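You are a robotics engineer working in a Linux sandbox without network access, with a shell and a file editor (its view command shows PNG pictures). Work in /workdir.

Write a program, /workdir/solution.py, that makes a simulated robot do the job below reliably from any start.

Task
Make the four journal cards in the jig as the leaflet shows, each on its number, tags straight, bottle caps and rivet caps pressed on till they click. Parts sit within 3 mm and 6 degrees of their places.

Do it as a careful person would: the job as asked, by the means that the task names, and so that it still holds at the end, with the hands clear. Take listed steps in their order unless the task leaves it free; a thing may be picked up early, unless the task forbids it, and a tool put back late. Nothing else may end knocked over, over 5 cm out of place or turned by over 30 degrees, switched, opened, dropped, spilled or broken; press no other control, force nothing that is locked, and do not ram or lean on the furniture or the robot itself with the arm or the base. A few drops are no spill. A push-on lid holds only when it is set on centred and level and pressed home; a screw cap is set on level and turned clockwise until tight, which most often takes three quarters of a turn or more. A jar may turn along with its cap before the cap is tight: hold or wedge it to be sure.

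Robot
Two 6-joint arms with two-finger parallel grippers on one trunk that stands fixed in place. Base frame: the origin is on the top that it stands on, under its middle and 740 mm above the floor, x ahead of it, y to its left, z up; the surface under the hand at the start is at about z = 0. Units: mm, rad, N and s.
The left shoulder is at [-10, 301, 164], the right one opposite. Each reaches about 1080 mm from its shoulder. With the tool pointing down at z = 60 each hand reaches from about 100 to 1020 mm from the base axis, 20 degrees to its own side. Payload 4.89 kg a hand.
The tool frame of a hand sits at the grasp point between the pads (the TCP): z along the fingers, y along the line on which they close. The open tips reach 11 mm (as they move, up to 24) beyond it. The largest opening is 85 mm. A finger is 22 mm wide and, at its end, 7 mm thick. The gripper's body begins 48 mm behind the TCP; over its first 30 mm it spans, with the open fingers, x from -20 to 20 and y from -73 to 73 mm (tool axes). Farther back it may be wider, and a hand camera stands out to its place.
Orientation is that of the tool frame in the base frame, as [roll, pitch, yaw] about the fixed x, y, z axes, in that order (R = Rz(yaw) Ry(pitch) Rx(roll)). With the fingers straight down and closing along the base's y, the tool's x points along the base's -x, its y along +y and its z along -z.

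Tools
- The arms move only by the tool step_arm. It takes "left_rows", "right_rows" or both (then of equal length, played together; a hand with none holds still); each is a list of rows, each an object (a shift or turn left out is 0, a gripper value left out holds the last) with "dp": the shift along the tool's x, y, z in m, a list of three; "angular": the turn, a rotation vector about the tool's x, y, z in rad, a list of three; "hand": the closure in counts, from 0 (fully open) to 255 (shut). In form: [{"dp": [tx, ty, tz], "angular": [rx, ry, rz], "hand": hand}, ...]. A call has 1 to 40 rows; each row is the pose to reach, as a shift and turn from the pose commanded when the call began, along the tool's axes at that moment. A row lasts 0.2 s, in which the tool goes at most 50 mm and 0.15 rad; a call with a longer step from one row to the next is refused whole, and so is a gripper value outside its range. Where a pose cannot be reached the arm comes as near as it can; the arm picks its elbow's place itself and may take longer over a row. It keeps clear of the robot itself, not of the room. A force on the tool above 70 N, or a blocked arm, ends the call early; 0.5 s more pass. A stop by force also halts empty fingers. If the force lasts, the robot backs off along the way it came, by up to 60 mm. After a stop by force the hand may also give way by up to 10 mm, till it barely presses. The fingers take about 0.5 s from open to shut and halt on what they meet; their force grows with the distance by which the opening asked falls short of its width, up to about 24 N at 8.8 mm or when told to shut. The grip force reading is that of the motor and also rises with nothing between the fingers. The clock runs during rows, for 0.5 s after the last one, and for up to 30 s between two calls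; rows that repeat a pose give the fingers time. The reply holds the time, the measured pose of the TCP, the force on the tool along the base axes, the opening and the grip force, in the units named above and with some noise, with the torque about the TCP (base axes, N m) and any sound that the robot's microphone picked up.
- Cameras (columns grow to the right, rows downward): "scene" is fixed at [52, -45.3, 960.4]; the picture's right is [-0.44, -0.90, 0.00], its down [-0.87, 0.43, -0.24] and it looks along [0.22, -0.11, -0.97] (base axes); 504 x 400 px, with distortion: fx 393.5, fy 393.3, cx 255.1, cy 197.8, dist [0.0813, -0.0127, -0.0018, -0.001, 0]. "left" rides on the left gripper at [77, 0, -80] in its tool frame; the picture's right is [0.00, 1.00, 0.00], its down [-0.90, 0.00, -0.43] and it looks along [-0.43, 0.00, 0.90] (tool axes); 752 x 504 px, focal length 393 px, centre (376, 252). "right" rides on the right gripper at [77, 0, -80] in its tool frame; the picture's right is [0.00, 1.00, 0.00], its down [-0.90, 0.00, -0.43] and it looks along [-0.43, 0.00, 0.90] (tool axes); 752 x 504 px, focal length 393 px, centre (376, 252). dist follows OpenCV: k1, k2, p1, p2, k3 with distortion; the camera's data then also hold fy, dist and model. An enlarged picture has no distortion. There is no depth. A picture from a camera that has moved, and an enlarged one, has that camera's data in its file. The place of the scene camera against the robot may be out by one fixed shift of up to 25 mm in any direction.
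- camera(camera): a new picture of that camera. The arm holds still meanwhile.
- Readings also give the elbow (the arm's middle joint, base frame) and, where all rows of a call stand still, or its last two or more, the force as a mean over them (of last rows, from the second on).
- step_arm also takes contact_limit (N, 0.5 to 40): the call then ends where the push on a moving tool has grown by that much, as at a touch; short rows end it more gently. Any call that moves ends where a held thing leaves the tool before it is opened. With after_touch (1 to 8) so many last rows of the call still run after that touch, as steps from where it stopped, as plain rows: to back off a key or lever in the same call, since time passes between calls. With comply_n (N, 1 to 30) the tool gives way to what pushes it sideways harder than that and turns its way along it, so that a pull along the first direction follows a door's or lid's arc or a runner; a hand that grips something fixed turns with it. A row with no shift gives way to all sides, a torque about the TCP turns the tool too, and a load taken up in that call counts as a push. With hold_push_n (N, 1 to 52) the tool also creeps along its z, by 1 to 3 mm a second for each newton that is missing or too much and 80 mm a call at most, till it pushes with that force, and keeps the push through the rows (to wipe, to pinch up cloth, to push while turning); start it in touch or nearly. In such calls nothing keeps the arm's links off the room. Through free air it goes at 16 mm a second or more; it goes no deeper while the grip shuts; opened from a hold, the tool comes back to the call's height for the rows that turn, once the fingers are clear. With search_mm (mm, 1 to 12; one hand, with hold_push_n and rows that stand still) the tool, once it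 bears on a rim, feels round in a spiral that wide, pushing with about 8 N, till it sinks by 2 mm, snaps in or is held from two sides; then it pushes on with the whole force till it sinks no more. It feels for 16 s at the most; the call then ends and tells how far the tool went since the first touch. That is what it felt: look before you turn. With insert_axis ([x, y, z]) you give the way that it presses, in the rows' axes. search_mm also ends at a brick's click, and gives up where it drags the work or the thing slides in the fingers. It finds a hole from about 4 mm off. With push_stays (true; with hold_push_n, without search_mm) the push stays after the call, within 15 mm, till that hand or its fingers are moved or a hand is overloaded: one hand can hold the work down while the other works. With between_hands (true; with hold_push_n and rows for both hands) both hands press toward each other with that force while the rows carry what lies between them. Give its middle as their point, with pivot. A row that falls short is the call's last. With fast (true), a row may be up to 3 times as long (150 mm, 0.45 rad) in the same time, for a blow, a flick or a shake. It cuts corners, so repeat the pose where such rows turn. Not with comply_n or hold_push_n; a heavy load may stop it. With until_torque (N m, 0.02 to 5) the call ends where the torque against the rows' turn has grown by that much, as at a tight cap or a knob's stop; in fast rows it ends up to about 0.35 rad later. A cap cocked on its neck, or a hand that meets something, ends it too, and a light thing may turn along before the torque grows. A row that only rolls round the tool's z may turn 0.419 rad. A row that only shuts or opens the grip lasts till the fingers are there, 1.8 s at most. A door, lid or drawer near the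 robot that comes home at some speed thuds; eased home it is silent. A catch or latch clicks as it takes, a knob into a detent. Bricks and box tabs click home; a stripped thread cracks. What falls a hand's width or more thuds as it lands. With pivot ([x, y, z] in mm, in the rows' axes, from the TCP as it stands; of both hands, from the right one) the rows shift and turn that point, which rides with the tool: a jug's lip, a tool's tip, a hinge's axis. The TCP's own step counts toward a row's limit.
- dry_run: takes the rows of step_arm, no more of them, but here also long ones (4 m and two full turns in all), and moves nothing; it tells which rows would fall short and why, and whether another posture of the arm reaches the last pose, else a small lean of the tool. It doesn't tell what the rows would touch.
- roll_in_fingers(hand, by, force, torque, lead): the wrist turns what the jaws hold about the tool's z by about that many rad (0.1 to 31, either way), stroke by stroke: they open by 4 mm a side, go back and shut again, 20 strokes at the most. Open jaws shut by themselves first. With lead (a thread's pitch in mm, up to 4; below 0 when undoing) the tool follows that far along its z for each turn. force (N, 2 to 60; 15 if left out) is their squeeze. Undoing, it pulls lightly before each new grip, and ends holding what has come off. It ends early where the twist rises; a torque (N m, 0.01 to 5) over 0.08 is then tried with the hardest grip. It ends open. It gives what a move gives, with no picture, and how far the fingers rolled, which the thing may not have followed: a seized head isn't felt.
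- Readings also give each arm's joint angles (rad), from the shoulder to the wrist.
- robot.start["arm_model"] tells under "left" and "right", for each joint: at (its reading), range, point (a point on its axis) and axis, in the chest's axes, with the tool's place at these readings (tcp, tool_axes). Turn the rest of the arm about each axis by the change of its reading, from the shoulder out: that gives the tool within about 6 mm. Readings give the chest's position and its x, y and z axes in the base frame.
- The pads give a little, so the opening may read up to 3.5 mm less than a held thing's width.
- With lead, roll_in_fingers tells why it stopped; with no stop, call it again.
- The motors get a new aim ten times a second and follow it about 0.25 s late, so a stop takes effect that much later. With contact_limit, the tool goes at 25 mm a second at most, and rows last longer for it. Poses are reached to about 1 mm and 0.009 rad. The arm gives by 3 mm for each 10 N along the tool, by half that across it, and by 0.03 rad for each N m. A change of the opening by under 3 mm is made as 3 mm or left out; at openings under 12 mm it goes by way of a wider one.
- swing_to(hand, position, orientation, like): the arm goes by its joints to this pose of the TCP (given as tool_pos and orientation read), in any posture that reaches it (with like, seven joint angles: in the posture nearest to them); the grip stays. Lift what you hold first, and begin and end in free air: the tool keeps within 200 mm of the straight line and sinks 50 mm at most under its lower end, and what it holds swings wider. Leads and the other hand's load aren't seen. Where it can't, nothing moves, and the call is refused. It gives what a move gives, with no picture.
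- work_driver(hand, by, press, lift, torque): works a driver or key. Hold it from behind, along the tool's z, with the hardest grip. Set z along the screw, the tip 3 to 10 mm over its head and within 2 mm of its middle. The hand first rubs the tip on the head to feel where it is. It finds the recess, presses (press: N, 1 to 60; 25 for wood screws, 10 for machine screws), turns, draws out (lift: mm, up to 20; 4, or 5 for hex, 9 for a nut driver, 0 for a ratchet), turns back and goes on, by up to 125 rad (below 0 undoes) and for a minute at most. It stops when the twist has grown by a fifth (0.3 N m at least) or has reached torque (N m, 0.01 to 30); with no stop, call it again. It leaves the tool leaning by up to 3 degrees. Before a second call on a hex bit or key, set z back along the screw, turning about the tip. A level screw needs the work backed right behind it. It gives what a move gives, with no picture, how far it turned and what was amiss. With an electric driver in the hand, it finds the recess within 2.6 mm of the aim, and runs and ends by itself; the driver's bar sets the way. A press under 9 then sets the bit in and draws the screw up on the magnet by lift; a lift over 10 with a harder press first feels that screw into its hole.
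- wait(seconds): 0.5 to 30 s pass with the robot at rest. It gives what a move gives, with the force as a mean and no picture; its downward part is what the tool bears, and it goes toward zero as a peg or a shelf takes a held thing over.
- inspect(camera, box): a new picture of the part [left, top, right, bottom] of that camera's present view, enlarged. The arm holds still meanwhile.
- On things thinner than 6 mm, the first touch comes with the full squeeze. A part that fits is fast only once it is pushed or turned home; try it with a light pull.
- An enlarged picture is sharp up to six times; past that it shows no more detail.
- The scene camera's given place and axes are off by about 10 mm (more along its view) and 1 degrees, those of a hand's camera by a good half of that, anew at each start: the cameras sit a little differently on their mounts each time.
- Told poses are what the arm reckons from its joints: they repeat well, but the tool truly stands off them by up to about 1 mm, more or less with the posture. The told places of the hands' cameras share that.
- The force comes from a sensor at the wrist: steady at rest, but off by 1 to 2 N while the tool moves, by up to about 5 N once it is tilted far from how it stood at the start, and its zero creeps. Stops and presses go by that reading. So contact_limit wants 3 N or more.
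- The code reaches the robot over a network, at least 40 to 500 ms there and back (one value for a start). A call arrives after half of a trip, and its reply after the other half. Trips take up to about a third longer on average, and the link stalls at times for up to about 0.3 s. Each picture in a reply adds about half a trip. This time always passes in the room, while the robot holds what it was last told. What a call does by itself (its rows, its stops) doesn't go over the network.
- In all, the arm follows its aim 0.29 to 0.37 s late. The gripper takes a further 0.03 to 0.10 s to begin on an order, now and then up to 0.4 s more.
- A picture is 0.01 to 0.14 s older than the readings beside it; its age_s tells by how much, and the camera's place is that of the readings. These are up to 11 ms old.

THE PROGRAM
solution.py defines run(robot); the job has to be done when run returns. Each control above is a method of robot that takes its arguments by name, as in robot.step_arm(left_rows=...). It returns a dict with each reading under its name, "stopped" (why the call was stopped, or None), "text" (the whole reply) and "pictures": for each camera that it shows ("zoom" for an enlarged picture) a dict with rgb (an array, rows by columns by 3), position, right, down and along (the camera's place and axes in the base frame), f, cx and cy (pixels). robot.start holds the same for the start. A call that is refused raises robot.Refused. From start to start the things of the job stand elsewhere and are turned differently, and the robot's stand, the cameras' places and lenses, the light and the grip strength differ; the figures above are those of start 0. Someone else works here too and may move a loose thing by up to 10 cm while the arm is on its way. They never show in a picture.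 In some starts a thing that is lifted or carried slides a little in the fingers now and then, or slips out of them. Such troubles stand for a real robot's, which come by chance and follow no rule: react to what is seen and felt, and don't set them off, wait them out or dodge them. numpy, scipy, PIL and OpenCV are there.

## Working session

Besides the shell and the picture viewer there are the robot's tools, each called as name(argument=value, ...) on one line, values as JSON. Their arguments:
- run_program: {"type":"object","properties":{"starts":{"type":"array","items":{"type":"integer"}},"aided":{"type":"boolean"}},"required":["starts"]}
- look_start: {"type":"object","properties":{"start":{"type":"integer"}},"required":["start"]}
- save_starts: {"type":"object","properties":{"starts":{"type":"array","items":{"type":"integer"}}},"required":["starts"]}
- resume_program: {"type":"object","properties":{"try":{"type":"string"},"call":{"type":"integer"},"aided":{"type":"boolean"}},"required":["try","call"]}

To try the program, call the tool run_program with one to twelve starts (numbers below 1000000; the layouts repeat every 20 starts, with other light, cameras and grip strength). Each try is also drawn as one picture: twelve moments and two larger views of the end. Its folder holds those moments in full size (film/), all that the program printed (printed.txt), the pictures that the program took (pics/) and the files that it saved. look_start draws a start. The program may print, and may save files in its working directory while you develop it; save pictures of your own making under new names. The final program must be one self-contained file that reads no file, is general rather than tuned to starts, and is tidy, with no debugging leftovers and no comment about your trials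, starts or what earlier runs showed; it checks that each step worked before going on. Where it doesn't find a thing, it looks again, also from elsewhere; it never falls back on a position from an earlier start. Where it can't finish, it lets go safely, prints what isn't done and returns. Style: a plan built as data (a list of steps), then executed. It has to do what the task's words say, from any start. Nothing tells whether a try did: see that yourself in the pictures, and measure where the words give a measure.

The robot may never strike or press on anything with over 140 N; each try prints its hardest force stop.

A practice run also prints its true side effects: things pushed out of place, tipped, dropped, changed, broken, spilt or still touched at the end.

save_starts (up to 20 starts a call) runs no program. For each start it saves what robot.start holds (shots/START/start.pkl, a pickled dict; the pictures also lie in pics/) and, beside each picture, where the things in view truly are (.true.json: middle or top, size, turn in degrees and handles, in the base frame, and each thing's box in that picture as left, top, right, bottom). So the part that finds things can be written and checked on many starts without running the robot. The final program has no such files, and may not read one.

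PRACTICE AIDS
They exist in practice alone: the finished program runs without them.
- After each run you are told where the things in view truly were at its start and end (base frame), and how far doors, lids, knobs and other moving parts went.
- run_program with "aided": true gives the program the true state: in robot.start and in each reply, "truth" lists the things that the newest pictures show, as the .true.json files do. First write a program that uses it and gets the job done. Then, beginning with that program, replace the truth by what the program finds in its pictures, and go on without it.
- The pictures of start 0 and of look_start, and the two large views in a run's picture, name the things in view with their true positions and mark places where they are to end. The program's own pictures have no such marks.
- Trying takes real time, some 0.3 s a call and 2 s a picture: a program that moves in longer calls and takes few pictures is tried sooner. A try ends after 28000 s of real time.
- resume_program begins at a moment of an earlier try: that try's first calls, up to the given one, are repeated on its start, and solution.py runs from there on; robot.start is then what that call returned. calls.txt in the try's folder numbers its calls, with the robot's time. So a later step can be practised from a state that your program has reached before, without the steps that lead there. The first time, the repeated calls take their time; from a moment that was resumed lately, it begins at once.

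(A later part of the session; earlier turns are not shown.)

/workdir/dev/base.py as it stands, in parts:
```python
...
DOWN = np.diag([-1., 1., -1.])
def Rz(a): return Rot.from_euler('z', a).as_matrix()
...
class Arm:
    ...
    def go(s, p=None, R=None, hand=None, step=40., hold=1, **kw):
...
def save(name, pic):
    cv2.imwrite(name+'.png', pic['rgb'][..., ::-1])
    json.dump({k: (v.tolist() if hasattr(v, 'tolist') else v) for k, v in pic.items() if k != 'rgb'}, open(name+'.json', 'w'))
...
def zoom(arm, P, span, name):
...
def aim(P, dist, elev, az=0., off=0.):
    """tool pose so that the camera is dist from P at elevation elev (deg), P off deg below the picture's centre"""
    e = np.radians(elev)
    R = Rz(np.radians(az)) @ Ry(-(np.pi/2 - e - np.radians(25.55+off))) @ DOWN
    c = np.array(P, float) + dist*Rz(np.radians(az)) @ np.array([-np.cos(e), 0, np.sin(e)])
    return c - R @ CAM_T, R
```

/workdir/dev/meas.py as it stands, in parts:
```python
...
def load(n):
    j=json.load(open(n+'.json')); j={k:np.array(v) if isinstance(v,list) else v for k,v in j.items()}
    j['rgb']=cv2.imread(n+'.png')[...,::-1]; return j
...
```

```bash
cd /workdir; ls; ls src dev runs; cat src/a_head.py; cat src/c_kin.py
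```

```text
dev
pics
runs
shots
solution.py
src
start0
tmp
dev:
base.py
cal1.py
e1.py
e2.py
e3.py
e4.py
kin.py
meas.py
mont.py

runs:
002_start1
003_start0
004_start0
005_start0
006_start0
007_start0

src:
a_head.py
c_kin.py
"""Assemble four journal cards in their jig with a two-armed robot.

Lengths are in mm, angles in rad, forces in N; places are in the base frame.
"""
import itertools
from dataclasses import dataclass, field

import cv2
import numpy as np
from scipy import ndimage, optimize
from scipy.spatial.transform import Rotation

UP = np.array([0.0, 0.0, 1.0])
DEG = np.pi / 180


class Trouble(Exception):
    """A step did not go as planned."""


# ---------------------------------------------------------------- geometry

def rot(vector):
    return Rotation.from_rotvec(vector).as_matrix()


def rotvec(matrix):
    return Rotation.from_matrix(matrix).as_rotvec()


def turn(yaw):
    c, s = np.cos(yaw), np.sin(yaw)
    return np.array([[c, -s, 0.0], [s, c, 0.0], [0.0, 0.0, 1.0]])


def wrap(angle, period=2 * np.pi):
    return (angle + period / 2) % period - period / 2


def at_height(point, z):
    return np.array([point[0], point[1], z], float)


def pointing(yaw, lean=0.0):
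    """Tool axes for fingers down, the camera behind the heading yaw, leaning ahead."""
    return turn(yaw) @ rot([0, -lean, 0]) @ np.diag([-1.0, 1.0, -1.0])


@dataclass
class Pose:
    p: np.ndarray
    R: np.ndarray = field(default_factory=lambda: np.eye(3))

    @staticmethod
    def flat(x, y, z, yaw=0.0):
        return Pose(np.array([x, y, z], float), turn(yaw))

    @property
    def yaw(self):
        return np.arctan2(self.R[1, 0], self.R[0, 0])

    def __matmul__(self, other):
        if isinstance(other, Pose):
            return Pose(self.p + self.R @ other.p, self.R @ other.R)
        return np.asarray(other, float) @ self.R.T + self.p

    def inverse(self):
        return Pose(-self.R.T @ self.p, self.R.T)

    def shifted(self, by):
        return Pose(self.p + by, self.R)

    def toward(self, other, share):
        return Pose(self.p + share * (other.p - self.p),
                    self.R @ rot(share * rotvec(self.R.T @ other.R)))

    def apart(self, other):
        """Distance and angle to another pose."""
        return np.linalg.norm(other.p - self.p), np.linalg.norm(rotvec(self.R.T @ other.R))


# ---------------------------------------------------------------- the arm's shape

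UPPER_ARM, FOREARM, WRIST_REACH, TOOL_LENGTH = 425.0, 392.0, 100.0, 242.0
SHOULDER_SIDE, FOREARM_SIDE, WRIST_SIDE = 138.0, 7.0, 134.0
OPEN = 85.0
PAD_WIDTH, PAD_THICKNESS = 22.0, 7.0
CAMERA_MOUNT = Pose(np.array([77.0, 0.0, -80.0]),
                    rot([0, -25.5 * DEG, 0]) @ turn(np.pi / 2))


def tip_reach(gap):
    """How far the fingertips stand beyond the TCP at an opening."""
    return np.sqrt(57.15 ** 2 - (gap / 2 - 5.5) ** 2) - 32.85


def hand_balls(gap):
    """Balls (x, y, z, radius) in the tool frame that cover the hand and its camera."""
    tip, half = tip_reach(gap), gap / 2
    balls = [(0, 0, z, 43) for z in (-135, -115)]
    balls += [(80, y, z, 22) for y in (-8, 8) for z in (-95, -108)]
    balls += [(-41, y, z, 16) for y in (-9, 9) for z in (-88, -110)]
    for side in (-1, 1):
        balls += [(0, side * 20, -72, 26), (0, side * (50 + gap / 10), tip - 88, 20),
                  (0, side * (half + 20), tip - 53, 18)]
        for x in (-7.5, 0, 7.5):
            balls += [(x, side * (half + 3.5), tip - 3.5, 3.5)]
            balls += [(x * 0.7, side * (half + 6), tip - back, 7) for back in (12, 22, 32)]
    return np.array(balls, float)


class Linkage:
    """Kinematics of one arm; the left one is the mirror image of the right one."""

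    def __init__(self, model, chest):
        self.base = np.array(chest, float) + model['point'][0]
        self.mirror = np.array([1.0, model['axis'][0][2], 1.0]).round()
        self.limits = np.delete(np.array(model['range'], float), 2, axis=0)

    def joints(self, pose):
        """Joint angles for a tool pose, or None if it is out of reach."""
        x, z = pose.R[:, 0] * self.mirror, pose.R[:, 2] * self.mirror
        wrist = (pose.p - self.base) * self.mirror - TOOL_LENGTH * z
        radius = np.hypot(wrist[0], wrist[1])
        if radius < WRIST_SIDE + 5:
            return None
        pan = np.arctan2(wrist[1], wrist[0]) - np.arcsin(WRIST_SIDE / radius)
        c, s = np.cos(pan), np.sin(pan)
        frame = np.array([[c, s, 0], [-s, c, 0], [0, 0, 1]])
        x, z, wrist = frame @ x, frame @ z, frame @ wrist
        slope = np.arctan2(-z[0], -z[2])
        a = np.array([np.cos(slope), 0, -np.sin(slope)])
        out, up = wrist[0] - WRIST_REACH * a[0], wrist[2] - WRIST_REACH * a[2]
        bend = (out ** 2 + up ** 2 - UPPER_ARM ** 2 - FOREARM ** 2) / (2 * UPPER_ARM * FOREARM)
        if abs(bend) > 1:
            return None
        elbow = np.arccos(bend)
        lift = np.arctan2(out, up) - np.arctan2(FOREARM * np.sin(elbow), UPPER_ARM + FOREARM * bend)
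        b = np.array([z[1] * a[2], z[2] * a[0] - z[0] * a[2], -z[1] * a[0]])
        return np.array([pan, lift, elbow, lift + elbow - slope, np.arccos(z[1]),
                         np.arctan2(-x @ b, -x @ a)])

    def slack(self, q):
        """Least distance of the joints from their limits and from a stretched elbow."""
        q = np.atleast_2d(q)
        ends = np.minimum(q - self.limits[:, 0], self.limits[:, 1] - q).min(axis=1)
        return np.minimum(ends, (q[:, 2] - 0.2) / 2)

    def frames(self, q):
        """Shoulder axis, elbow, wrist joints, wrist axis, TCP and tool axes for rows of angles."""
        q = np.atleast_2d(q)[:, :, None]
        zero = 0 * q[:, 0]
        u = np.hstack([np.cos(q[:, 0]), np.sin(q[:, 0]), zero])
        v = np.hstack([-np.sin(q[:, 0]), np.cos(q[:, 0]), zero])
        bent, slope = q[:, 1] + q[:, 2], q[:, 1] + q[:, 2] - q[:, 3]
        elbow = UPPER_ARM * (np.sin(q[:, 1]) * u + np.cos(q[:, 1]) * UP) + FOREARM_SIDE * v
        first = elbow + FOREARM * (np.sin(bent) * u + np.cos(bent) * UP)
        a = np.cos(slope) * u - np.sin(slope) * UP
        second = first + (WRIST_SIDE - FOREARM_SIDE) * v
        z = np.cos(q[:, 4]) * v + np.sin(q[:, 4]) * np.cross(v, a)
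        x = -np.cos(q[:, 5]) * a - np.sin(q[:, 5]) * np.cross(z, a)
        tcp = second + WRIST_REACH * a + TOOL_LENGTH * z
        v, a, x, z = (w * self.mirror for w in (v, a, x, z))
        elbow, first, second, tcp = (w * self.mirror + self.base for w in (elbow, first, second, tcp))
        return v, elbow, first, second, a, tcp, np.stack([x, np.cross(z, x), z], axis=-1)

    def poses(self, q):
        return [Pose(p, R) for p, R in zip(*self.frames(q)[-2:])]

    def balls(self, q, gap):
        """Centres and radii of balls over the upper arm, the other links and the hand."""
        v, elbow, first, second, a, tcp, axes = self.frames(q)
        z = axes[:, :, 2]
        shoulder = self.base + SHOULDER_SIDE * v
        knee = elbow + (SHOULDER_SIDE - FOREARM_SIDE) * v

        def rods(*spans):
            centres = [one + t * (two - one) for one, two, _, n in spans for t in np.linspace(0, 1, n)]
            return np.stack(centres, axis=1), np.array([r for _, _, r, n in spans for _ in range(n)])

        upper = rods((shoulder, knee, 58, 9), (self.base + 0 * v, shoulder, 64, 3),
                     (self.base - 150 * UP + 0 * v, self.base - 50 * UP + 0 * v, 70, 3))
        links = rods((knee, elbow + 8 * v, 60, 3), (elbow, first, 42, 8), (first - 18 * v, second, 46, 4),
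                     (second - 15 * a, second + WRIST_REACH * a, 46, 3),
                     (tcp - (TOOL_LENGTH + 15) * z, tcp - 160 * z, 46, 3))
        hand = hand_balls(gap)
        return upper, links, (tcp[:, None] + np.einsum('nij,mj->nmi', axes, hand[:, :3]), hand[:, 3])
```

```bash
cd /workdir; cat dev/base.py; cat dev/meas.py; cat dev/mont.py; cat dev/cal1.py; cat dev/e4.py
```

```text
import numpy as np, cv2, json, pickle
from scipy.spatial.transform import Rotation as Rot
DOWN = np.diag([-1., 1., -1.])
def Rz(a): return Rot.from_euler('z', a).as_matrix()
def Ry(a): return Rot.from_euler('y', a).as_matrix()
def Rx(a): return Rot.from_euler('x', a).as_matrix()
class Arm:
    def __init__(s, robot, side):
        s.r, s.side = robot, side
        s.last = robot.start
        s.p, s.R = s.meas()
    def meas(s):
        return np.array(s.last[s.side+'_tool_pos'], float), Rot.from_euler('xyz', s.last[s.side+'_orientation']).as_matrix()
    def go(s, p=None, R=None, hand=None, step=40., hold=1, **kw):
        p = s.p if p is None else np.array(p, float); R = s.R if R is None else R
        dp = s.R.T @ (p - s.p); rv = Rot.from_matrix(s.R.T @ R).as_rotvec()
        n = int(max(1, np.ceil(np.linalg.norm(dp)/step), np.ceil(np.linalg.norm(rv)/0.13)))
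        rows = [dict(dp=list(dp*k/n/1000), angular=list(rv*k/n)) for k in list(range(1, n+1))+[n]*hold]
        if hand is not None:
            for r in rows: r['hand'] = int(hand)
        s.last = s.r.step_arm(**{s.side+'_rows': rows}, **kw)
        if s.last['stopped']:
            print('stopped', s.last['stopped'][:70]); s.p, s.R = s.meas()
        elif np.linalg.norm(s.meas()[0]-p) > 5:
            print('short', p, s.meas()[0]); s.p, s.R = s.meas()
        else: s.p, s.R = p, R
        return s.last
def save(name, pic):
    cv2.imwrite(name+'.png', pic['rgb'][..., ::-1])
    json.dump({k: (v.tolist() if hasattr(v, 'tolist') else v) for k, v in pic.items() if k != 'rgb'}, open(name+'.json', 'w'))
def proj(pic, P):
    d = np.array(P, float) - np.array(pic['position'])
    z = d @ np.array(pic['along'])
    return np.array([pic['cx'] + pic['f']*(d @ np.array(pic['right']))/z, pic['cy'] + pic['f']*(d @ np.array(pic['down']))/z])
CAM_T = np.array([77., 0, -80]); CAM_R = np.array([[0, 1, 0], [-0.9022, 0, -0.4313], [-0.4313, 0, 0.9022]]).T
def zoom(arm, P, span, name):
    p, R = arm.meas()
    C = R @ CAM_R; c = p + R @ CAM_T
    d = C.T @ (np.array(P, float) - c)
    u, v = 376 + 393.3*d[0]/d[2], 252 + 393.3*d[1]/d[2]
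    w = max(63, 393.3*span/d[2]/2); h = w*504/752
    u = np.clip(u, w, 752-w); v = np.clip(v, h, 504-h)
    r = arm.r.inspect(camera=arm.side, box=[int(u-w), int(v-h), int(u+w), int(v+h)])
    save(name, r['pictures']['zoom'])
    return r
def aim(P, dist, elev, az=0., off=0.):
    """tool pose so that the camera is dist from P at elevation elev (deg), P off deg below the picture's centre"""
    e = np.radians(elev)
    R = Rz(np.radians(az)) @ Ry(-(np.pi/2 - e - np.radians(25.55+off))) @ DOWN
    c = np.array(P, float) + dist*Rz(np.radians(az)) @ np.array([-np.cos(e), 0, np.sin(e)])
    return c - R @ CAM_T, R
import json,cv2,numpy as np
def load(n):
    j=json.load(open(n+'.json')); j={k:np.array(v) if isinstance(v,list) else v for k,v in j.items()}
    j['rgb']=cv2.imread(n+'.png')[...,::-1]; return j
def plane(pic,o,ex,ey,w,h,res):
    """patch of plane: columns along ex, rows along -ey, centred at o"""
    a,b=np.meshgrid((np.arange(int(w/res))+.5)*res-w/2,h/2-(np.arange(int(h/res))+.5)*res)
    P=np.array(o)+a[...,None]*np.array(ex)+b[...,None]*np.array(ey)-pic['position']
    z=P@pic['along']
    return cv2.remap(np.ascontiguousarray(pic['rgb']),(pic['cx']+pic['f']*(P@pic['right'])/z-.5).astype('f'),(pic['cy']+pic['f']*(P@pic['down'])/z-.5).astype('f'),1)
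def grid(im,w,h,res,step,lab=1,o=(0,0)):
    im=np.ascontiguousarray(im)
    for k in range(-int(w/2/step),int(w/2/step)+1):
        x=int(round((k*step+w/2)/res)); ov=im.copy(); cv2.line(ov,(x,0),(x,im.shape[0]),(0,255,0),1); im=cv2.addWeighted(im,.7,ov,.3,0)
        if k%lab==0: cv2.putText(im,f'{k*step+o[0]:g}',(x+1,10),0,.35,(255,255,255))
    for k in range(-int(h/2/step),int(h/2/step)+1):
        y=int(round((h/2-k*step)/res)); ov=im.copy(); cv2.line(ov,(0,y),(im.shape[1],y),(0,255,0),1); im=cv2.addWeighted(im,.7,ov,.3,0)
        if k%lab==0: cv2.putText(im,f'{k*step+o[1]:g}',(1,y-1),0,.35,(255,255,255))
    return im
def ray(pic,u,v):
    return pic['along']+pic['right']*(u-pic['cx'])/pic['f']+pic['down']*(v-pic['cy'])/pic['f']
def tri(obs):
    A=np.zeros((3,3)); b=np.zeros(3)
    for pic,u,v in obs:
        d=ray(pic,u,v); d/=np.linalg.norm(d); M=np.eye(3)-np.outer(d,d); A+=M; b+=M@pic['position']
    return np.linalg.solve(A,b)
from scipy.spatial.transform import Rotation as Rot
def fix(p,x):
    p=dict(p); C=np.array([p['right'],p['down'],p['along']]).T
    p['position']=p['position']+C@x[:3]; C=C@Rot.from_rotvec(x[3:6]).as_matrix()
    p['right'],p['down'],p['along']=C.T; return p
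import sys,cv2,numpy as np
# mont.py out cols scale files...
out,cols,sc=sys.argv[1],int(sys.argv[2]),float(sys.argv[3])
ims=[]
for f in sys.argv[4:]:
    im=cv2.imread(f); 
    if im is None: print('missing',f); continue
    im=cv2.resize(im,(int(752*sc),int(504*sc)),interpolation=cv2.INTER_AREA)
    cv2.putText(im,f.split('/')[-1][:-4],(4,14),0,0.5,(0,255,0),1); ims.append(im)
while len(ims)%cols: ims.append(ims[0]*0)
cv2.imwrite(out,np.vstack([np.hstack(ims[i:i+cols]) for i in range(0,len(ims),cols)]))
import sys; sys.path.insert(0,'dev')
from meas import *
from scipy.spatial.transform import Rotation as Rot
from scipy import optimize, ndimage
d='runs/007_start0/'
names=['cal%d'%i for i in range(8)]+['sideA','sideB','full','z6']
pics=[load(d+n) for n in names]
guess={'3':(290,-106),'9':(290,-216),'8':(382,-105),'5':(382,-216)}
def proj(p,P,x=np.zeros(7)):
    C=np.array([p['right'],p['down'],p['along']]).T; U,_,V=np.linalg.svd(C); C=U@V
    c=p['position']+C@x[:3]; C=C@Rot.from_rotvec(x[3:6]).as_matrix()
    q=C.T@(P-c); return np.array([p['cx'],p['cy']])+p['f']*(1+x[6])*q[:2]/q[2]
obs=[]
for n,p in zip(names,pics):
    for k,g in guess.items():
        res=0.1
        im=plane(p,[*g,20],[0,-1,0],[1,0,0],50,50,res).astype(float).sum(-1)
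        bg=np.percentile(im,70); m=(im<0.45*bg)&(im>0)
        lab,nl=ndimage.label(m)
        best=None
        for i in range(1,nl+1):
            mm=lab==i; a=mm.sum()*res*res
            if 60<a<240:
                c=np.array(ndimage.center_of_mass(mm)); 
                if np.hypot(*(c-250))<100: best=mm
        if best is None: continue
        big=ndimage.binary_dilation(best,iterations=10)
        if (im[big]==0).any(): continue
        ring=big&~ndimage.binary_dilation(best,iterations=7)
        yy,xx=np.mgrid[:500,:500]
        co=np.linalg.lstsq(np.c_[xx[ring],yy[ring],np.ones(ring.sum())],im[ring],rcond=None)[0]
        w=np.clip((0.8-im/(co[0]*xx+co[1]*yy+co[2]))/0.5,0,1)*big
        c=np.array(ndimage.center_of_mass(w))+.5
        P=np.array([g[0]+25-c[0]*res,g[1]+25-c[1]*res,20])
        obs.append((n,p,k,proj(p,P))); print(n,k,P.round(2),round(w.sum()*res*res,1))
keys=list(guess)
def fit(use,freez,freef):
    def res(x):
        cam=x[:7].copy()
        r=[]
        for n,p,k,uv in obs:
            if n not in use: continue
            P=np.r_[x[8+2*keys.index(k):10+2*keys.index(k)],x[7]]
            r+=list((proj(p,P,cam)-uv)*np.linalg.norm(P-p['position'])/p['f'])
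        return np.r_[r,(x[7]-20)*(0.001 if freez else 100),x[6]*(0.01 if freef else 1e5)]
    x0=np.r_[np.zeros(7),20,np.ravel(list(guess.values()))]
    s=optimize.least_squares(res,x0,x_scale='jac'); x=s.x
    print('rms',np.sqrt(np.mean(s.fun**2)).round(3),'cam',x[:3].round(2),np.degrees(x[3:6]).round(3),'f',x[6].round(4),'z',x[7].round(2),x[8:].round(2))
    return s
for use in (names[:8],names[:10],names[:3],names[3:6],names):
    for fz,ff in ((0,0),(1,0),(0,1)): s=fit(use,fz,ff)
    print()
s=fit(names[:10],0,0); np.save('tmp/cal007.npy',s.x)
print(s.fun.round(2))
def fix(p,x):
    p=dict(p); C=np.array([p['right'],p['down'],p['along']]).T
    p['position']=p['position']+C@x[:3]; C=C@Rot.from_rotvec(x[3:6]).as_matrix()
    p['right'],p['down'],p['along']=C.T; return p
x=s.x
o=[]
for n,z in (('cal5',20),('cal1',12)):
    p=fix(pics[names.index(n)],x)
    o.append(grid(plane(p,[335,-160,z],[0,-1,0],[1,0,0],260,210,0.27),260,210,0.27,10,2))
cv2.imwrite('tmp/a.png',np.hstack(o)[...,::-1])
o=[]
p=fix(pics[names.index('cal7')],x)
o.append(grid(plane(p,[290,-105,20],[0,-1,0],[1,0,0],110,76,0.115),110,76,0.115,5,2))
o.append(grid(plane(p,[290,-105,26],[0,-1,0],[1,0,0],110,76,0.115),110,76,0.115,5,2))
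p=fix(pics[names.index('sideB')],x)
o.append(grid(plane(p,[290,-105,26],[0,-1,0],[1,0,0],110,76,0.115),110,76,0.115,5,2))
p=fix(pics[names.index('sideA')],x)
o.append(grid(plane(p,[290,-105,26],[0,-1,0],[1,0,0],110,76,0.115),110,76,0.115,5,2))
im=np.vstack([np.hstack(o[:2]),np.hstack(o[2:])]); im=(255*(im/255.)**0.6).astype('uint8')
cv2.imwrite('tmp/b.png',im[...,::-1])
def run(robot):
    import sys
    L, R = Arm(robot, 'left'), Arm(robot, 'right')
    R.go([200, -286, 560])
    L.go([400, -27, 300])
    def touch(xy, h, Rm=None):
        L.go([L.p[0], L.p[1], 90], hand=h); L.go([*xy, 90], Rm); L.go([*xy, 56], hold=2)
        r = L.go([*xy, 20], step=1.0, hold=0, contact_limit=3)
        print(xy, h, r['left_tool_pos'])
    touch((385, -210), 255, DOWN); touch((337, -110), 255); touch((297, 20), 255); touch((400, 100), 255); touch((284, -370), 255, Rz(-np.pi/2) @ DOWN)
    L.go([L.p[0], L.p[1], 90], hand=0)
    L.go([340,-160,190], Rz(-0.9) @ DOWN)
    k = 0
    for yaw, xy, z in [(-0.9, (340, -160), 190), (0.3, (340, -160), 190), (1.5, (340, -160), 190), (-0.9, (340, -160), 300), (-2.1, (340, -160), 190), (-3.3, (340, -160), 190),  (-0.9, (300, -100), 90), (0, (300, -100), 90)]:
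        Rm = Rz(yaw) @ DOWN
        L.go([L.p[0], L.p[1], z]); 
        L.go(np.array([*xy, z]) + Rz(yaw) @ [(77 - (z+60)*0.35), 0, 0], Rm, hold=3)
        r = zoom(L, [*xy, 18], 250 if z > 100 else 110, f'cal{k}'); k += 1
        print(L.p, L.meas()[0], L.last['left_orientation'])
    save('full', robot.camera(camera='left')['pictures']['left'])
    zoom(L, [300, -100, 18], 20, 'z6')
    for P, d, e, az, name in [([300, -100, 18], 200, 35, -90, 'sideA'), ([300, -100, 18], 200, 35, 0, 'sideB')]:
        p, Rm = aim(P, d, e, az, 15); L.go([p[0], p[1], 120], Rm); L.go(p, hold=3); zoom(L, P, 110, name); L.go([p[0], p[1], 120])
```

View /workdir/start0/pics/000_scene.png

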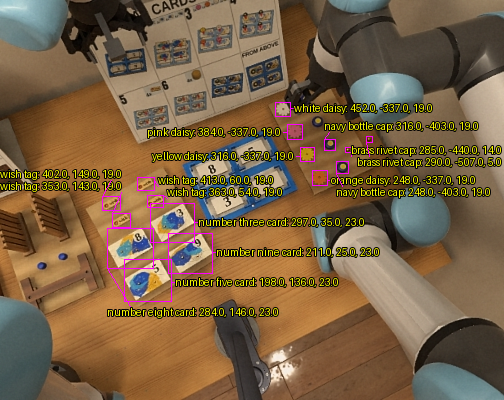

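View /workdir/start0/pics/000_right.png

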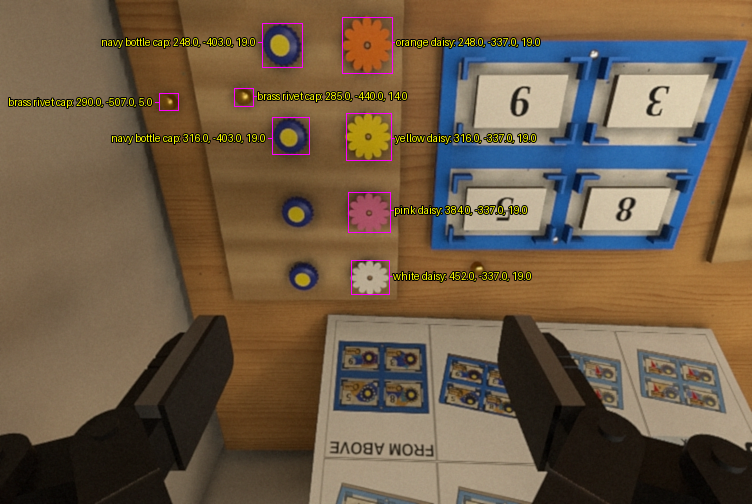

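View /workdir/start0/pics/000_left.png

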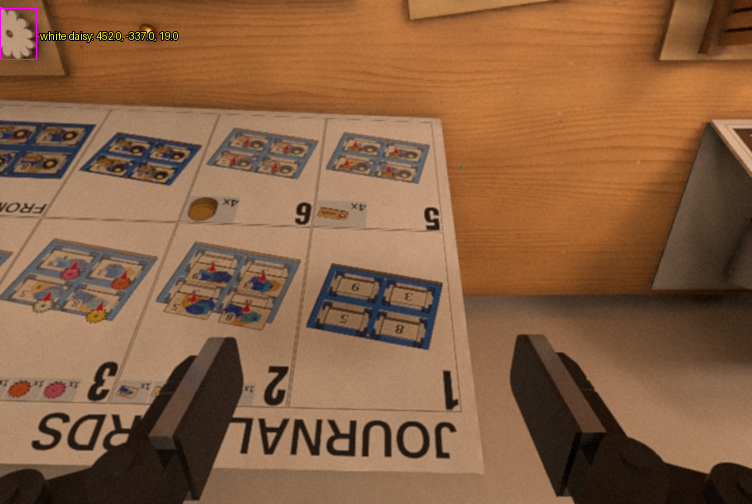

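```bash
cd /workdir; ls shots/0 shots/0/pics runs/007_start0 runs/006_start0 runs/005_start0 runs/004_start0 runs/003_start0; python3 - <<'E'
import json,pickle
print(json.dumps(json.load(open('shots/0/pics/000_right.true.json')))[:1500])
s=pickle.load(open('shots/0/start.pkl','rb'))
print(s.keys())
for k,v in s['pictures'].items(): print(k,{a:(b if a!='rgb' else b.shape) for a,b in v.items()})
print(s['arm_model']['right'])
E
python3 - <<'E'
import cv2,numpy as np
ims=[cv2.putText(cv2.imread(f'/workdir/shots/{i}/pics/000_scene.png'),str(i),(5,25),0,1,(0,255,0),2) for i in range(20)]
cv2.imwrite('/workdir/tmp/a.png',np.vstack([np.hstack(ims[i:i+4]) for i in range(0,12,4)]))
E
```

```text
runs/003_start0:
calls.txt
cards.json
cards.png
daisy.json
daisy.png
film
film.png
jig.json
jig.png
leaf0.json
leaf0.png
leaf0_0.json
leaf0_0.png
leaf0_1.json
leaf0_1.png
leaf0_2.json
leaf0_2.png
leaf0_3.json
leaf0_3.png
leaf1.json
leaf1.png
leaf1_0.json
leaf1_0.png
leaf1_1.json
leaf1_1.png
leaf1_2.json
leaf1_2.png
leaf1_3.json
leaf1_3.png
pics
printed.txt
solution.py
tags.json
tags.png

runs/004_start0:
calls.txt
cap_side1.json
cap_side1.png
cap_top.json
cap_top.png
card_side.json
card_side.png
card_side1.json
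card_side1.png
card_top.json
card_top.png
daisy_side.json
daisy_side.png
daisy_side1.json
daisy_side1.png
daisy_top.json
daisy_top.png
film
film.png
jig_side.json
jig_side.png
jig_side1.json
jig_side1.png
jig_top.json
jig_top.png
jig_top1.json
jig_top1.png
pics
printed.txt
rivet_side1.json
rivet_side1.png
rivet_top.json
rivet_top.png
solution.py
tag_side.json
tag_side.png
tag_top.json
tag_top.png

runs/005_start0:
calls.txt
cap_side1.json
cap_side1.png
card_side.json
card_side.png
card_top.json
card_top.png
card_top5.json
card_top5.png
card_top8.json
card_top8.png
card_top9.json
card_top9.png
closed.json
closed.png
daisy_side.json
daisy_side.png
daisy_side1.json
daisy_side1.png
film
film.png
hand_a.json
hand_a.png
hand_b.json
hand_b.png
hand_c.json
hand_c.png
jig_side1.json
jig_side1.png
pics
printed.txt
rivet_side1.json
rivet_side1.png
rivet_top.json
rivet_top.png
solution.py
tag_side.json
tag_side.png
tag_side1.json
tag_side1.png
tag_top.json
tag_top.png

runs/006_start0:
calls.txt
film
film.png
pics
printed.txt
solution.py

runs/007_start0:
cal0.json
cal0.png
cal1.json
cal1.png
cal2.json
cal2.png
cal3.json
cal3.png
cal4.json
cal4.png
cal5.json
cal5.png
cal6.json
cal6.png
cal7.json
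cal7.png
calls.txt
film
film.png
full.json
full.png
pics
printed.txt
sideA.json
sideA.png
sideB.json
sideB.png
solution.py
z6.json
z6.png

shots/0:
pics
start.pkl

shots/0/pics:
000_left.json
000_left.png
000_left.true.json
000_right.json
000_right.png
000_right.true.json
000_scene.json
000_scene.png
000_scene.true.json
{"time_s": 0.0, "things": [{"name": "number eight card", "centre": [284.0, 146.0, 23.0], "size": [88.0, 56.0, 11.0], "yaw": -83.0, "tilt": 0, "foot_top_z": [17.0, 28.0]}, {"name": "yellow daisy", "centre": [316.0, -337.0, 19.0], "size": [38.0, 38.0, 3.0], "yaw": -90.0, "tilt": 0, "foot_top_z": [17.0, 20.0], "box": [346, 113, 391, 160]}, {"name": "wish tag", "centre": [353.0, 143.0, 19.0], "size": [38.0, 18.0, 3.0], "yaw": -83.0, "tilt": 0, "foot_top_z": [17.0, 20.0]}, {"name": "number five card", "centre": [198.0, 136.0, 23.0], "size": [88.0, 56.0, 11.0], "yaw": -83.0, "tilt": 0, "foot_top_z": [17.0, 28.0]}, {"name": "white daisy", "centre": [452.0, -337.0, 19.0], "size": [38.0, 38.0, 3.0], "yaw": -90.0, "tilt": 0, "foot_top_z": [17.0, 20.0], "box": [351, 260, 389, 294]}, {"name": "wish tag", "centre": [363.0, 54.0, 19.0], "size": [38.0, 18.0, 3.0], "yaw": -83.0, "tilt": 0, "foot_top_z": [17.0, 20.0]}, {"name": "number three card", "centre": [297.0, 35.0, 23.0], "size": [88.0, 56.0, 11.0], "yaw": -83.0, "tilt": 0, "foot_top_z": [17.0, 28.0]}, {"name": "orange daisy", "centre": [248.0, -337.0, 19.0], "size": [38.0, 38.0, 3.0], "yaw": -90.0, "tilt": 0, "foot_top_z": [17.0, 20.0], "box": [342, 17, 392, 73]}, {"name": "wish tag", "centre": [402.0, 149.0, 19.0], "size": [38.0, 18.0, 3.0], "yaw": -83.0, "tilt": 0, "foot_top_z": [17.0, 20.0]}, {"name": "number nine card", "centre": [211.0, 25.0, 23.0], "size": [88.0, 56.0, 11.0], "yaw": -83.0, "tilt": 0, "foot_top_z":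 [17.0, 28.0]},
dict_keys(['stopped', 'text', 'time_s', 'left_tool_pos', 'left_orientation', 'left_force', 'left_moment', 'left_finger_gap', 'left_finger_force', 'left_joint angles', 'left_elbow', 'right_tool_pos', 'right_orientation', 'right_force', 'right_moment', 'right_finger_gap', 'right_finger_force', 'right_joint angles', 'right_elbow', 'chest position', 'chest axes', 'pictures', 'arm_model'])
scene {'position': array([ 52. , -45.3, 960.4]), 'right': array([-0.4393, -0.8983,  0.    ]), 'down': array([-0.8713,  0.4261, -0.2434]), 'along': array([ 0.2186, -0.1069, -0.9699]), 'f': 393.5, 'cx': 255.1, 'cy': 197.8, 'fy': 393.3, 'dist': array([ 0.0813, -0.0127, -0.0018, -0.001 ,  0.    ]), 'model': 'radial', 'age_s': 0.112, 'rgb': (400, 504, 3)}
right {'position': array([ 260.8, -333.2,  350.3]), 'right': array([ 9.0e-04,  1.0e+00, -1.1e-03]), 'down': array([ 9.022e-01, -3.000e-04,  4.311e-01]), 'along': array([ 0.4311, -0.0014, -0.9022]), 'f': 393.3, 'cx': 376.0, 'cy': 252.0, 'age_s': 0.105, 'rgb': (504, 752, 3)}
left {'position': array([484. , -27.7, 397.2]), 'right': array([ 6.0e-04,  1.0e+00, -2.7e-03]), 'down': array([9.024e-01, 6.000e-04, 4.310e-01]), 'along': array([ 0.431 , -0.0026, -0.9024]), 'f': 393.3, 'cx': 376.0, 'cy': 252.0, 'age_s': 0.12, 'rgb': (504, 752, 3)}
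{'at': [-0.17663, -0.58259, 0.0, 2.16962, 1.58703, 1.56975, -0.17698], 'range': [[-2.96706, 2.96706], [-1.65806, 1.95477], [0.0, 0.0], [0.03491, 2.86234], [-1.15192, 4.76475], [-2.96706, 2.96706], [-3.05433, 3.05433]], 'point': [[60.0, -420.0, 0.0], [84.3, -284.1, 0.0], [84.3, -284.1, 0.0], [-169.0, -372.0, 354.9], [216.9, -440.9, 348.6], [239.2, -315.9, 348.6], [337.7, -333.3, 248.6]], 'axis': [[0.0, 0.0, 1.0], [0.1758, 0.9844, 0.0], [0.0, 0.0, 0.0], [0.1758, 0.9844, 0.0], [-0.1758, -0.9844, 0.0], [-0.9844, 0.1758, -0.0002], [0.0003, 0.001, -1.0]], 'slides': [False, False, False, False, False, False, False], 'tcp': [337.7, -333.2, 106.6], 'tool_axes': [[-1.0, -0.0002, -0.0003], [-0.0002, 1.0, 0.001], [0.0003, 0.001, -1.0]]}
```

View /workdir/tmp/a.png

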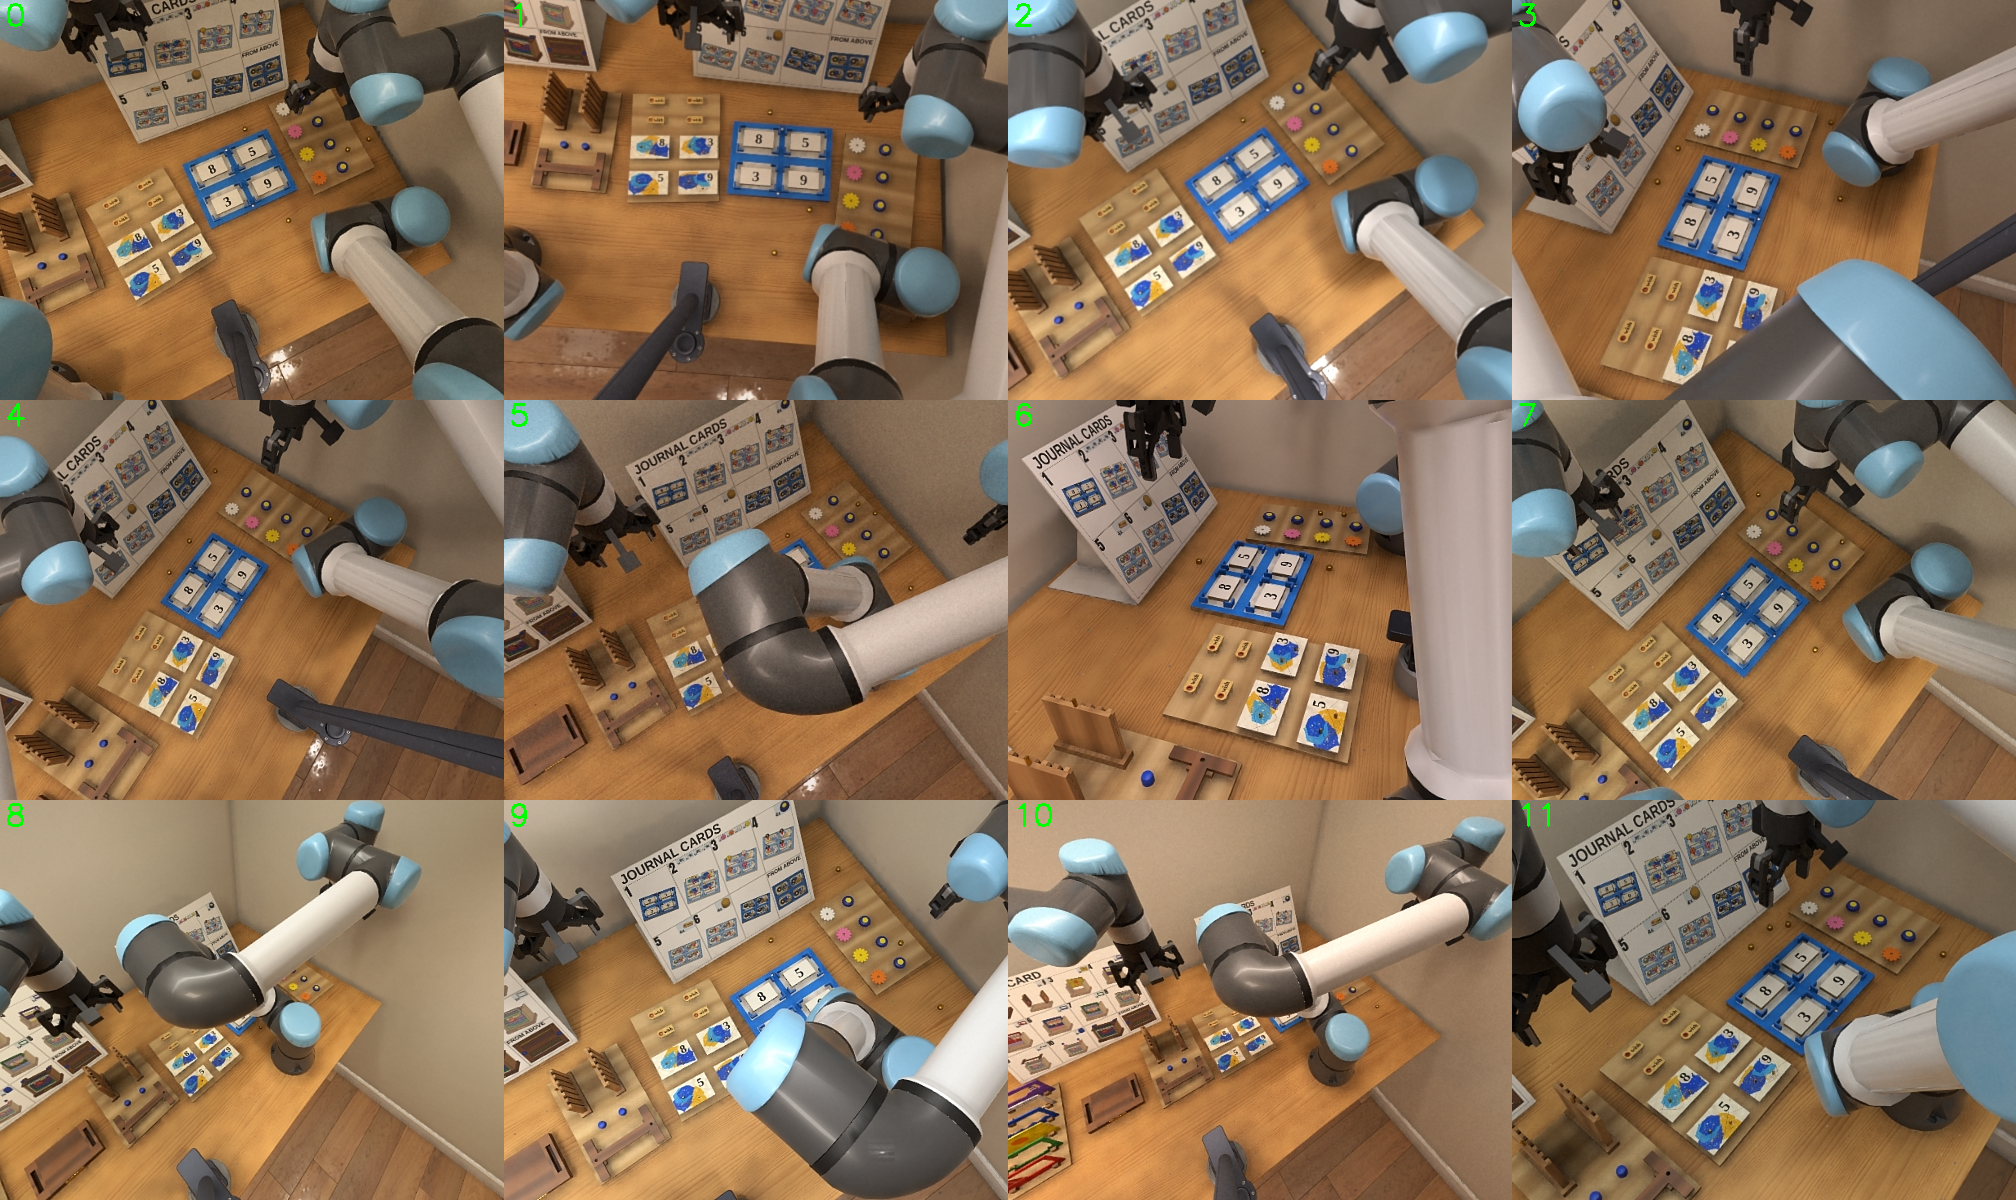

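```bash
cd /workdir; python3 -c "
import numpy as np; print(np.load('tmp/cal007.npy').round(3))"
cat > dev/e5.py <<'E'
def H(gap): return int(round(255*(1-gap/85.1)))
def tip(gap): return np.sqrt(57.15**2-(gap/2-5.5)**2)-32.85
def run(robot):
    L, R = Arm(robot, 'left'), Arm(robot, 'right')
    R.go([200, -286, 560])
    L.go([400, -27, 300])
    def show(tag):
        r = L.last
        print(tag, r['left_tool_pos'], 'F', r['left_force'], 'gap', r['left_finger_gap'], r['left_finger_force'], r['stopped'], '|', [l for l in r['text'].split('\n') if 'ound' in l or 'click' in l])
    def tr(word):
        r = robot.camera(camera='left')
        for t in r['truth']:
            if word in t['name']: print('   ', t['name'], t['centre'], t['yaw'], t['tilt'])
    def pick(xy, ztip, yaw, opening, width, name):
        Rm = Rz(yaw) @ DOWN
        L.go([L.p[0], L.p[1], 110], hand=H(opening)); L.go([*xy, 110], Rm, hold=2)
        zoom(L, [*xy, 20], 120, name+'_look')
        z = ztip + tip(width)
        L.go([*xy, z+10], hold=2); L.go([*xy, z], hold=3); show('down')
        L.go(hand=H(max(0, width-4)), hold=4); show('grip')
        L.go([*xy, z+50], hold=2); show('lift')
        save(name+'_held', robot.camera(camera='left')['pictures']['left'])
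        zoom(L, L.p - [0, 0, tip(width)], 100, name+'_heldz')
    def put(xy, ztip, yaw, width, name, limit=5):
        Rm = Rz(yaw) @ DOWN
        z = ztip + tip(width)
        L.go([*xy, L.p[2]], Rm, hold=2)
        L.go([*xy, z+14], hold=3); show('over')
        L.go([*xy, z-3], step=1.5, hold=0, contact_limit=limit); show('put')
        print(L.last['text'])
    def release(opening, name):
        L.go(hand=H(opening), hold=3); show('open')
        L.go([L.p[0], L.p[1], 110], hold=2)
        zoom(L, [L.p[0], L.p[1], 25], 120, name+'_done')
    P = np.array(PK)
    # card nine
    yaw = np.radians(-83.)
    pick((211, 25), 14, yaw, 68, 56, 'card'); put(P, 17, -np.pi/2, 56, 'card'); release(66, 'card'); tr('nine')
    post1 = P + [0, 20]; post2 = P + [-15, -11]
    pick((384, -337), 15.8, -np.pi/2, 48, 38, 'daisy'); put(post1, 21.8, -np.pi/2, 38, 'daisy')
    release(46, 'daisy'); tr('pink')
    pick((316, -403), 16, -np.pi/2, 40, 29, 'cap'); put(post1, 27, -np.pi/2, 29, 'cap')
    for k in range(8):
        L.go(L.p - [0, 0, 1.5], hold=2); show('press')
        if L.last['left_force'][2] > 30: break
    L.go(L.p + [0, 0, L.last['left_force'][2]*0.3], hold=2); show('ease')
    release(38, 'cap'); tr('cap')
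    t = np.array([363, 54.]) + (Rz(yaw) @ [-6, 0, 0])[:2]
    pick(t, 16, yaw, 28, 18, 'tag'); put(post2 + [0, -6], 22.3, -np.pi/2, 18, 'tag'); release(24, 'tag'); tr('tag')
    pick((285, -440), 10, -np.pi/2-0.45, 23, 13, 'rivet'); put(post2, 27, -np.pi/2-0.45, 13, 'rivet')
    for k in range(8):
        L.go(L.p - [0, 0, 1.5], hold=2); show('press')
        if L.last['left_force'][2] > 30: break
    L.go(L.p + [0, 0, L.last['left_force'][2]*0.3], hold=2); show('ease')
    release(20, 'rivet'); tr('rivet')
    p, Rm = aim([*P, 25], 200, 30, -60, 15); L.go([p[0], p[1], 120], Rm); L.go(p, hold=3); zoom(L, [*P, 25], 110, 'side')
E
python3 - <<'E'
import numpy as np
x=np.load('/workdir/tmp/cal007.npy'); print(x[8:].reshape(4,2))
E
```

```text
[-7.33000e-01 -2.01900e+00 -9.02900e+00  2.00000e-03  5.00000e-03
  5.00000e-03 -0.00000e+00  2.00000e+01  2.89367e+02 -1.06847e+02
  2.90431e+02 -2.16046e+02  3.81577e+02 -1.05286e+02  3.81926e+02
 -2.15958e+02]
[[ 289.36663737 -106.84708138]
 [ 290.43052471 -216.04622676]
 [ 381.57693686 -105.28586619]
 [ 381.92589339 -215.95810046]]
```

```bash
cd /workdir; (cat dev/base.py; echo "PK=(289.8,-215.7)"; cat dev/e5.py) > solution.py
```

```text
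(no output)
```

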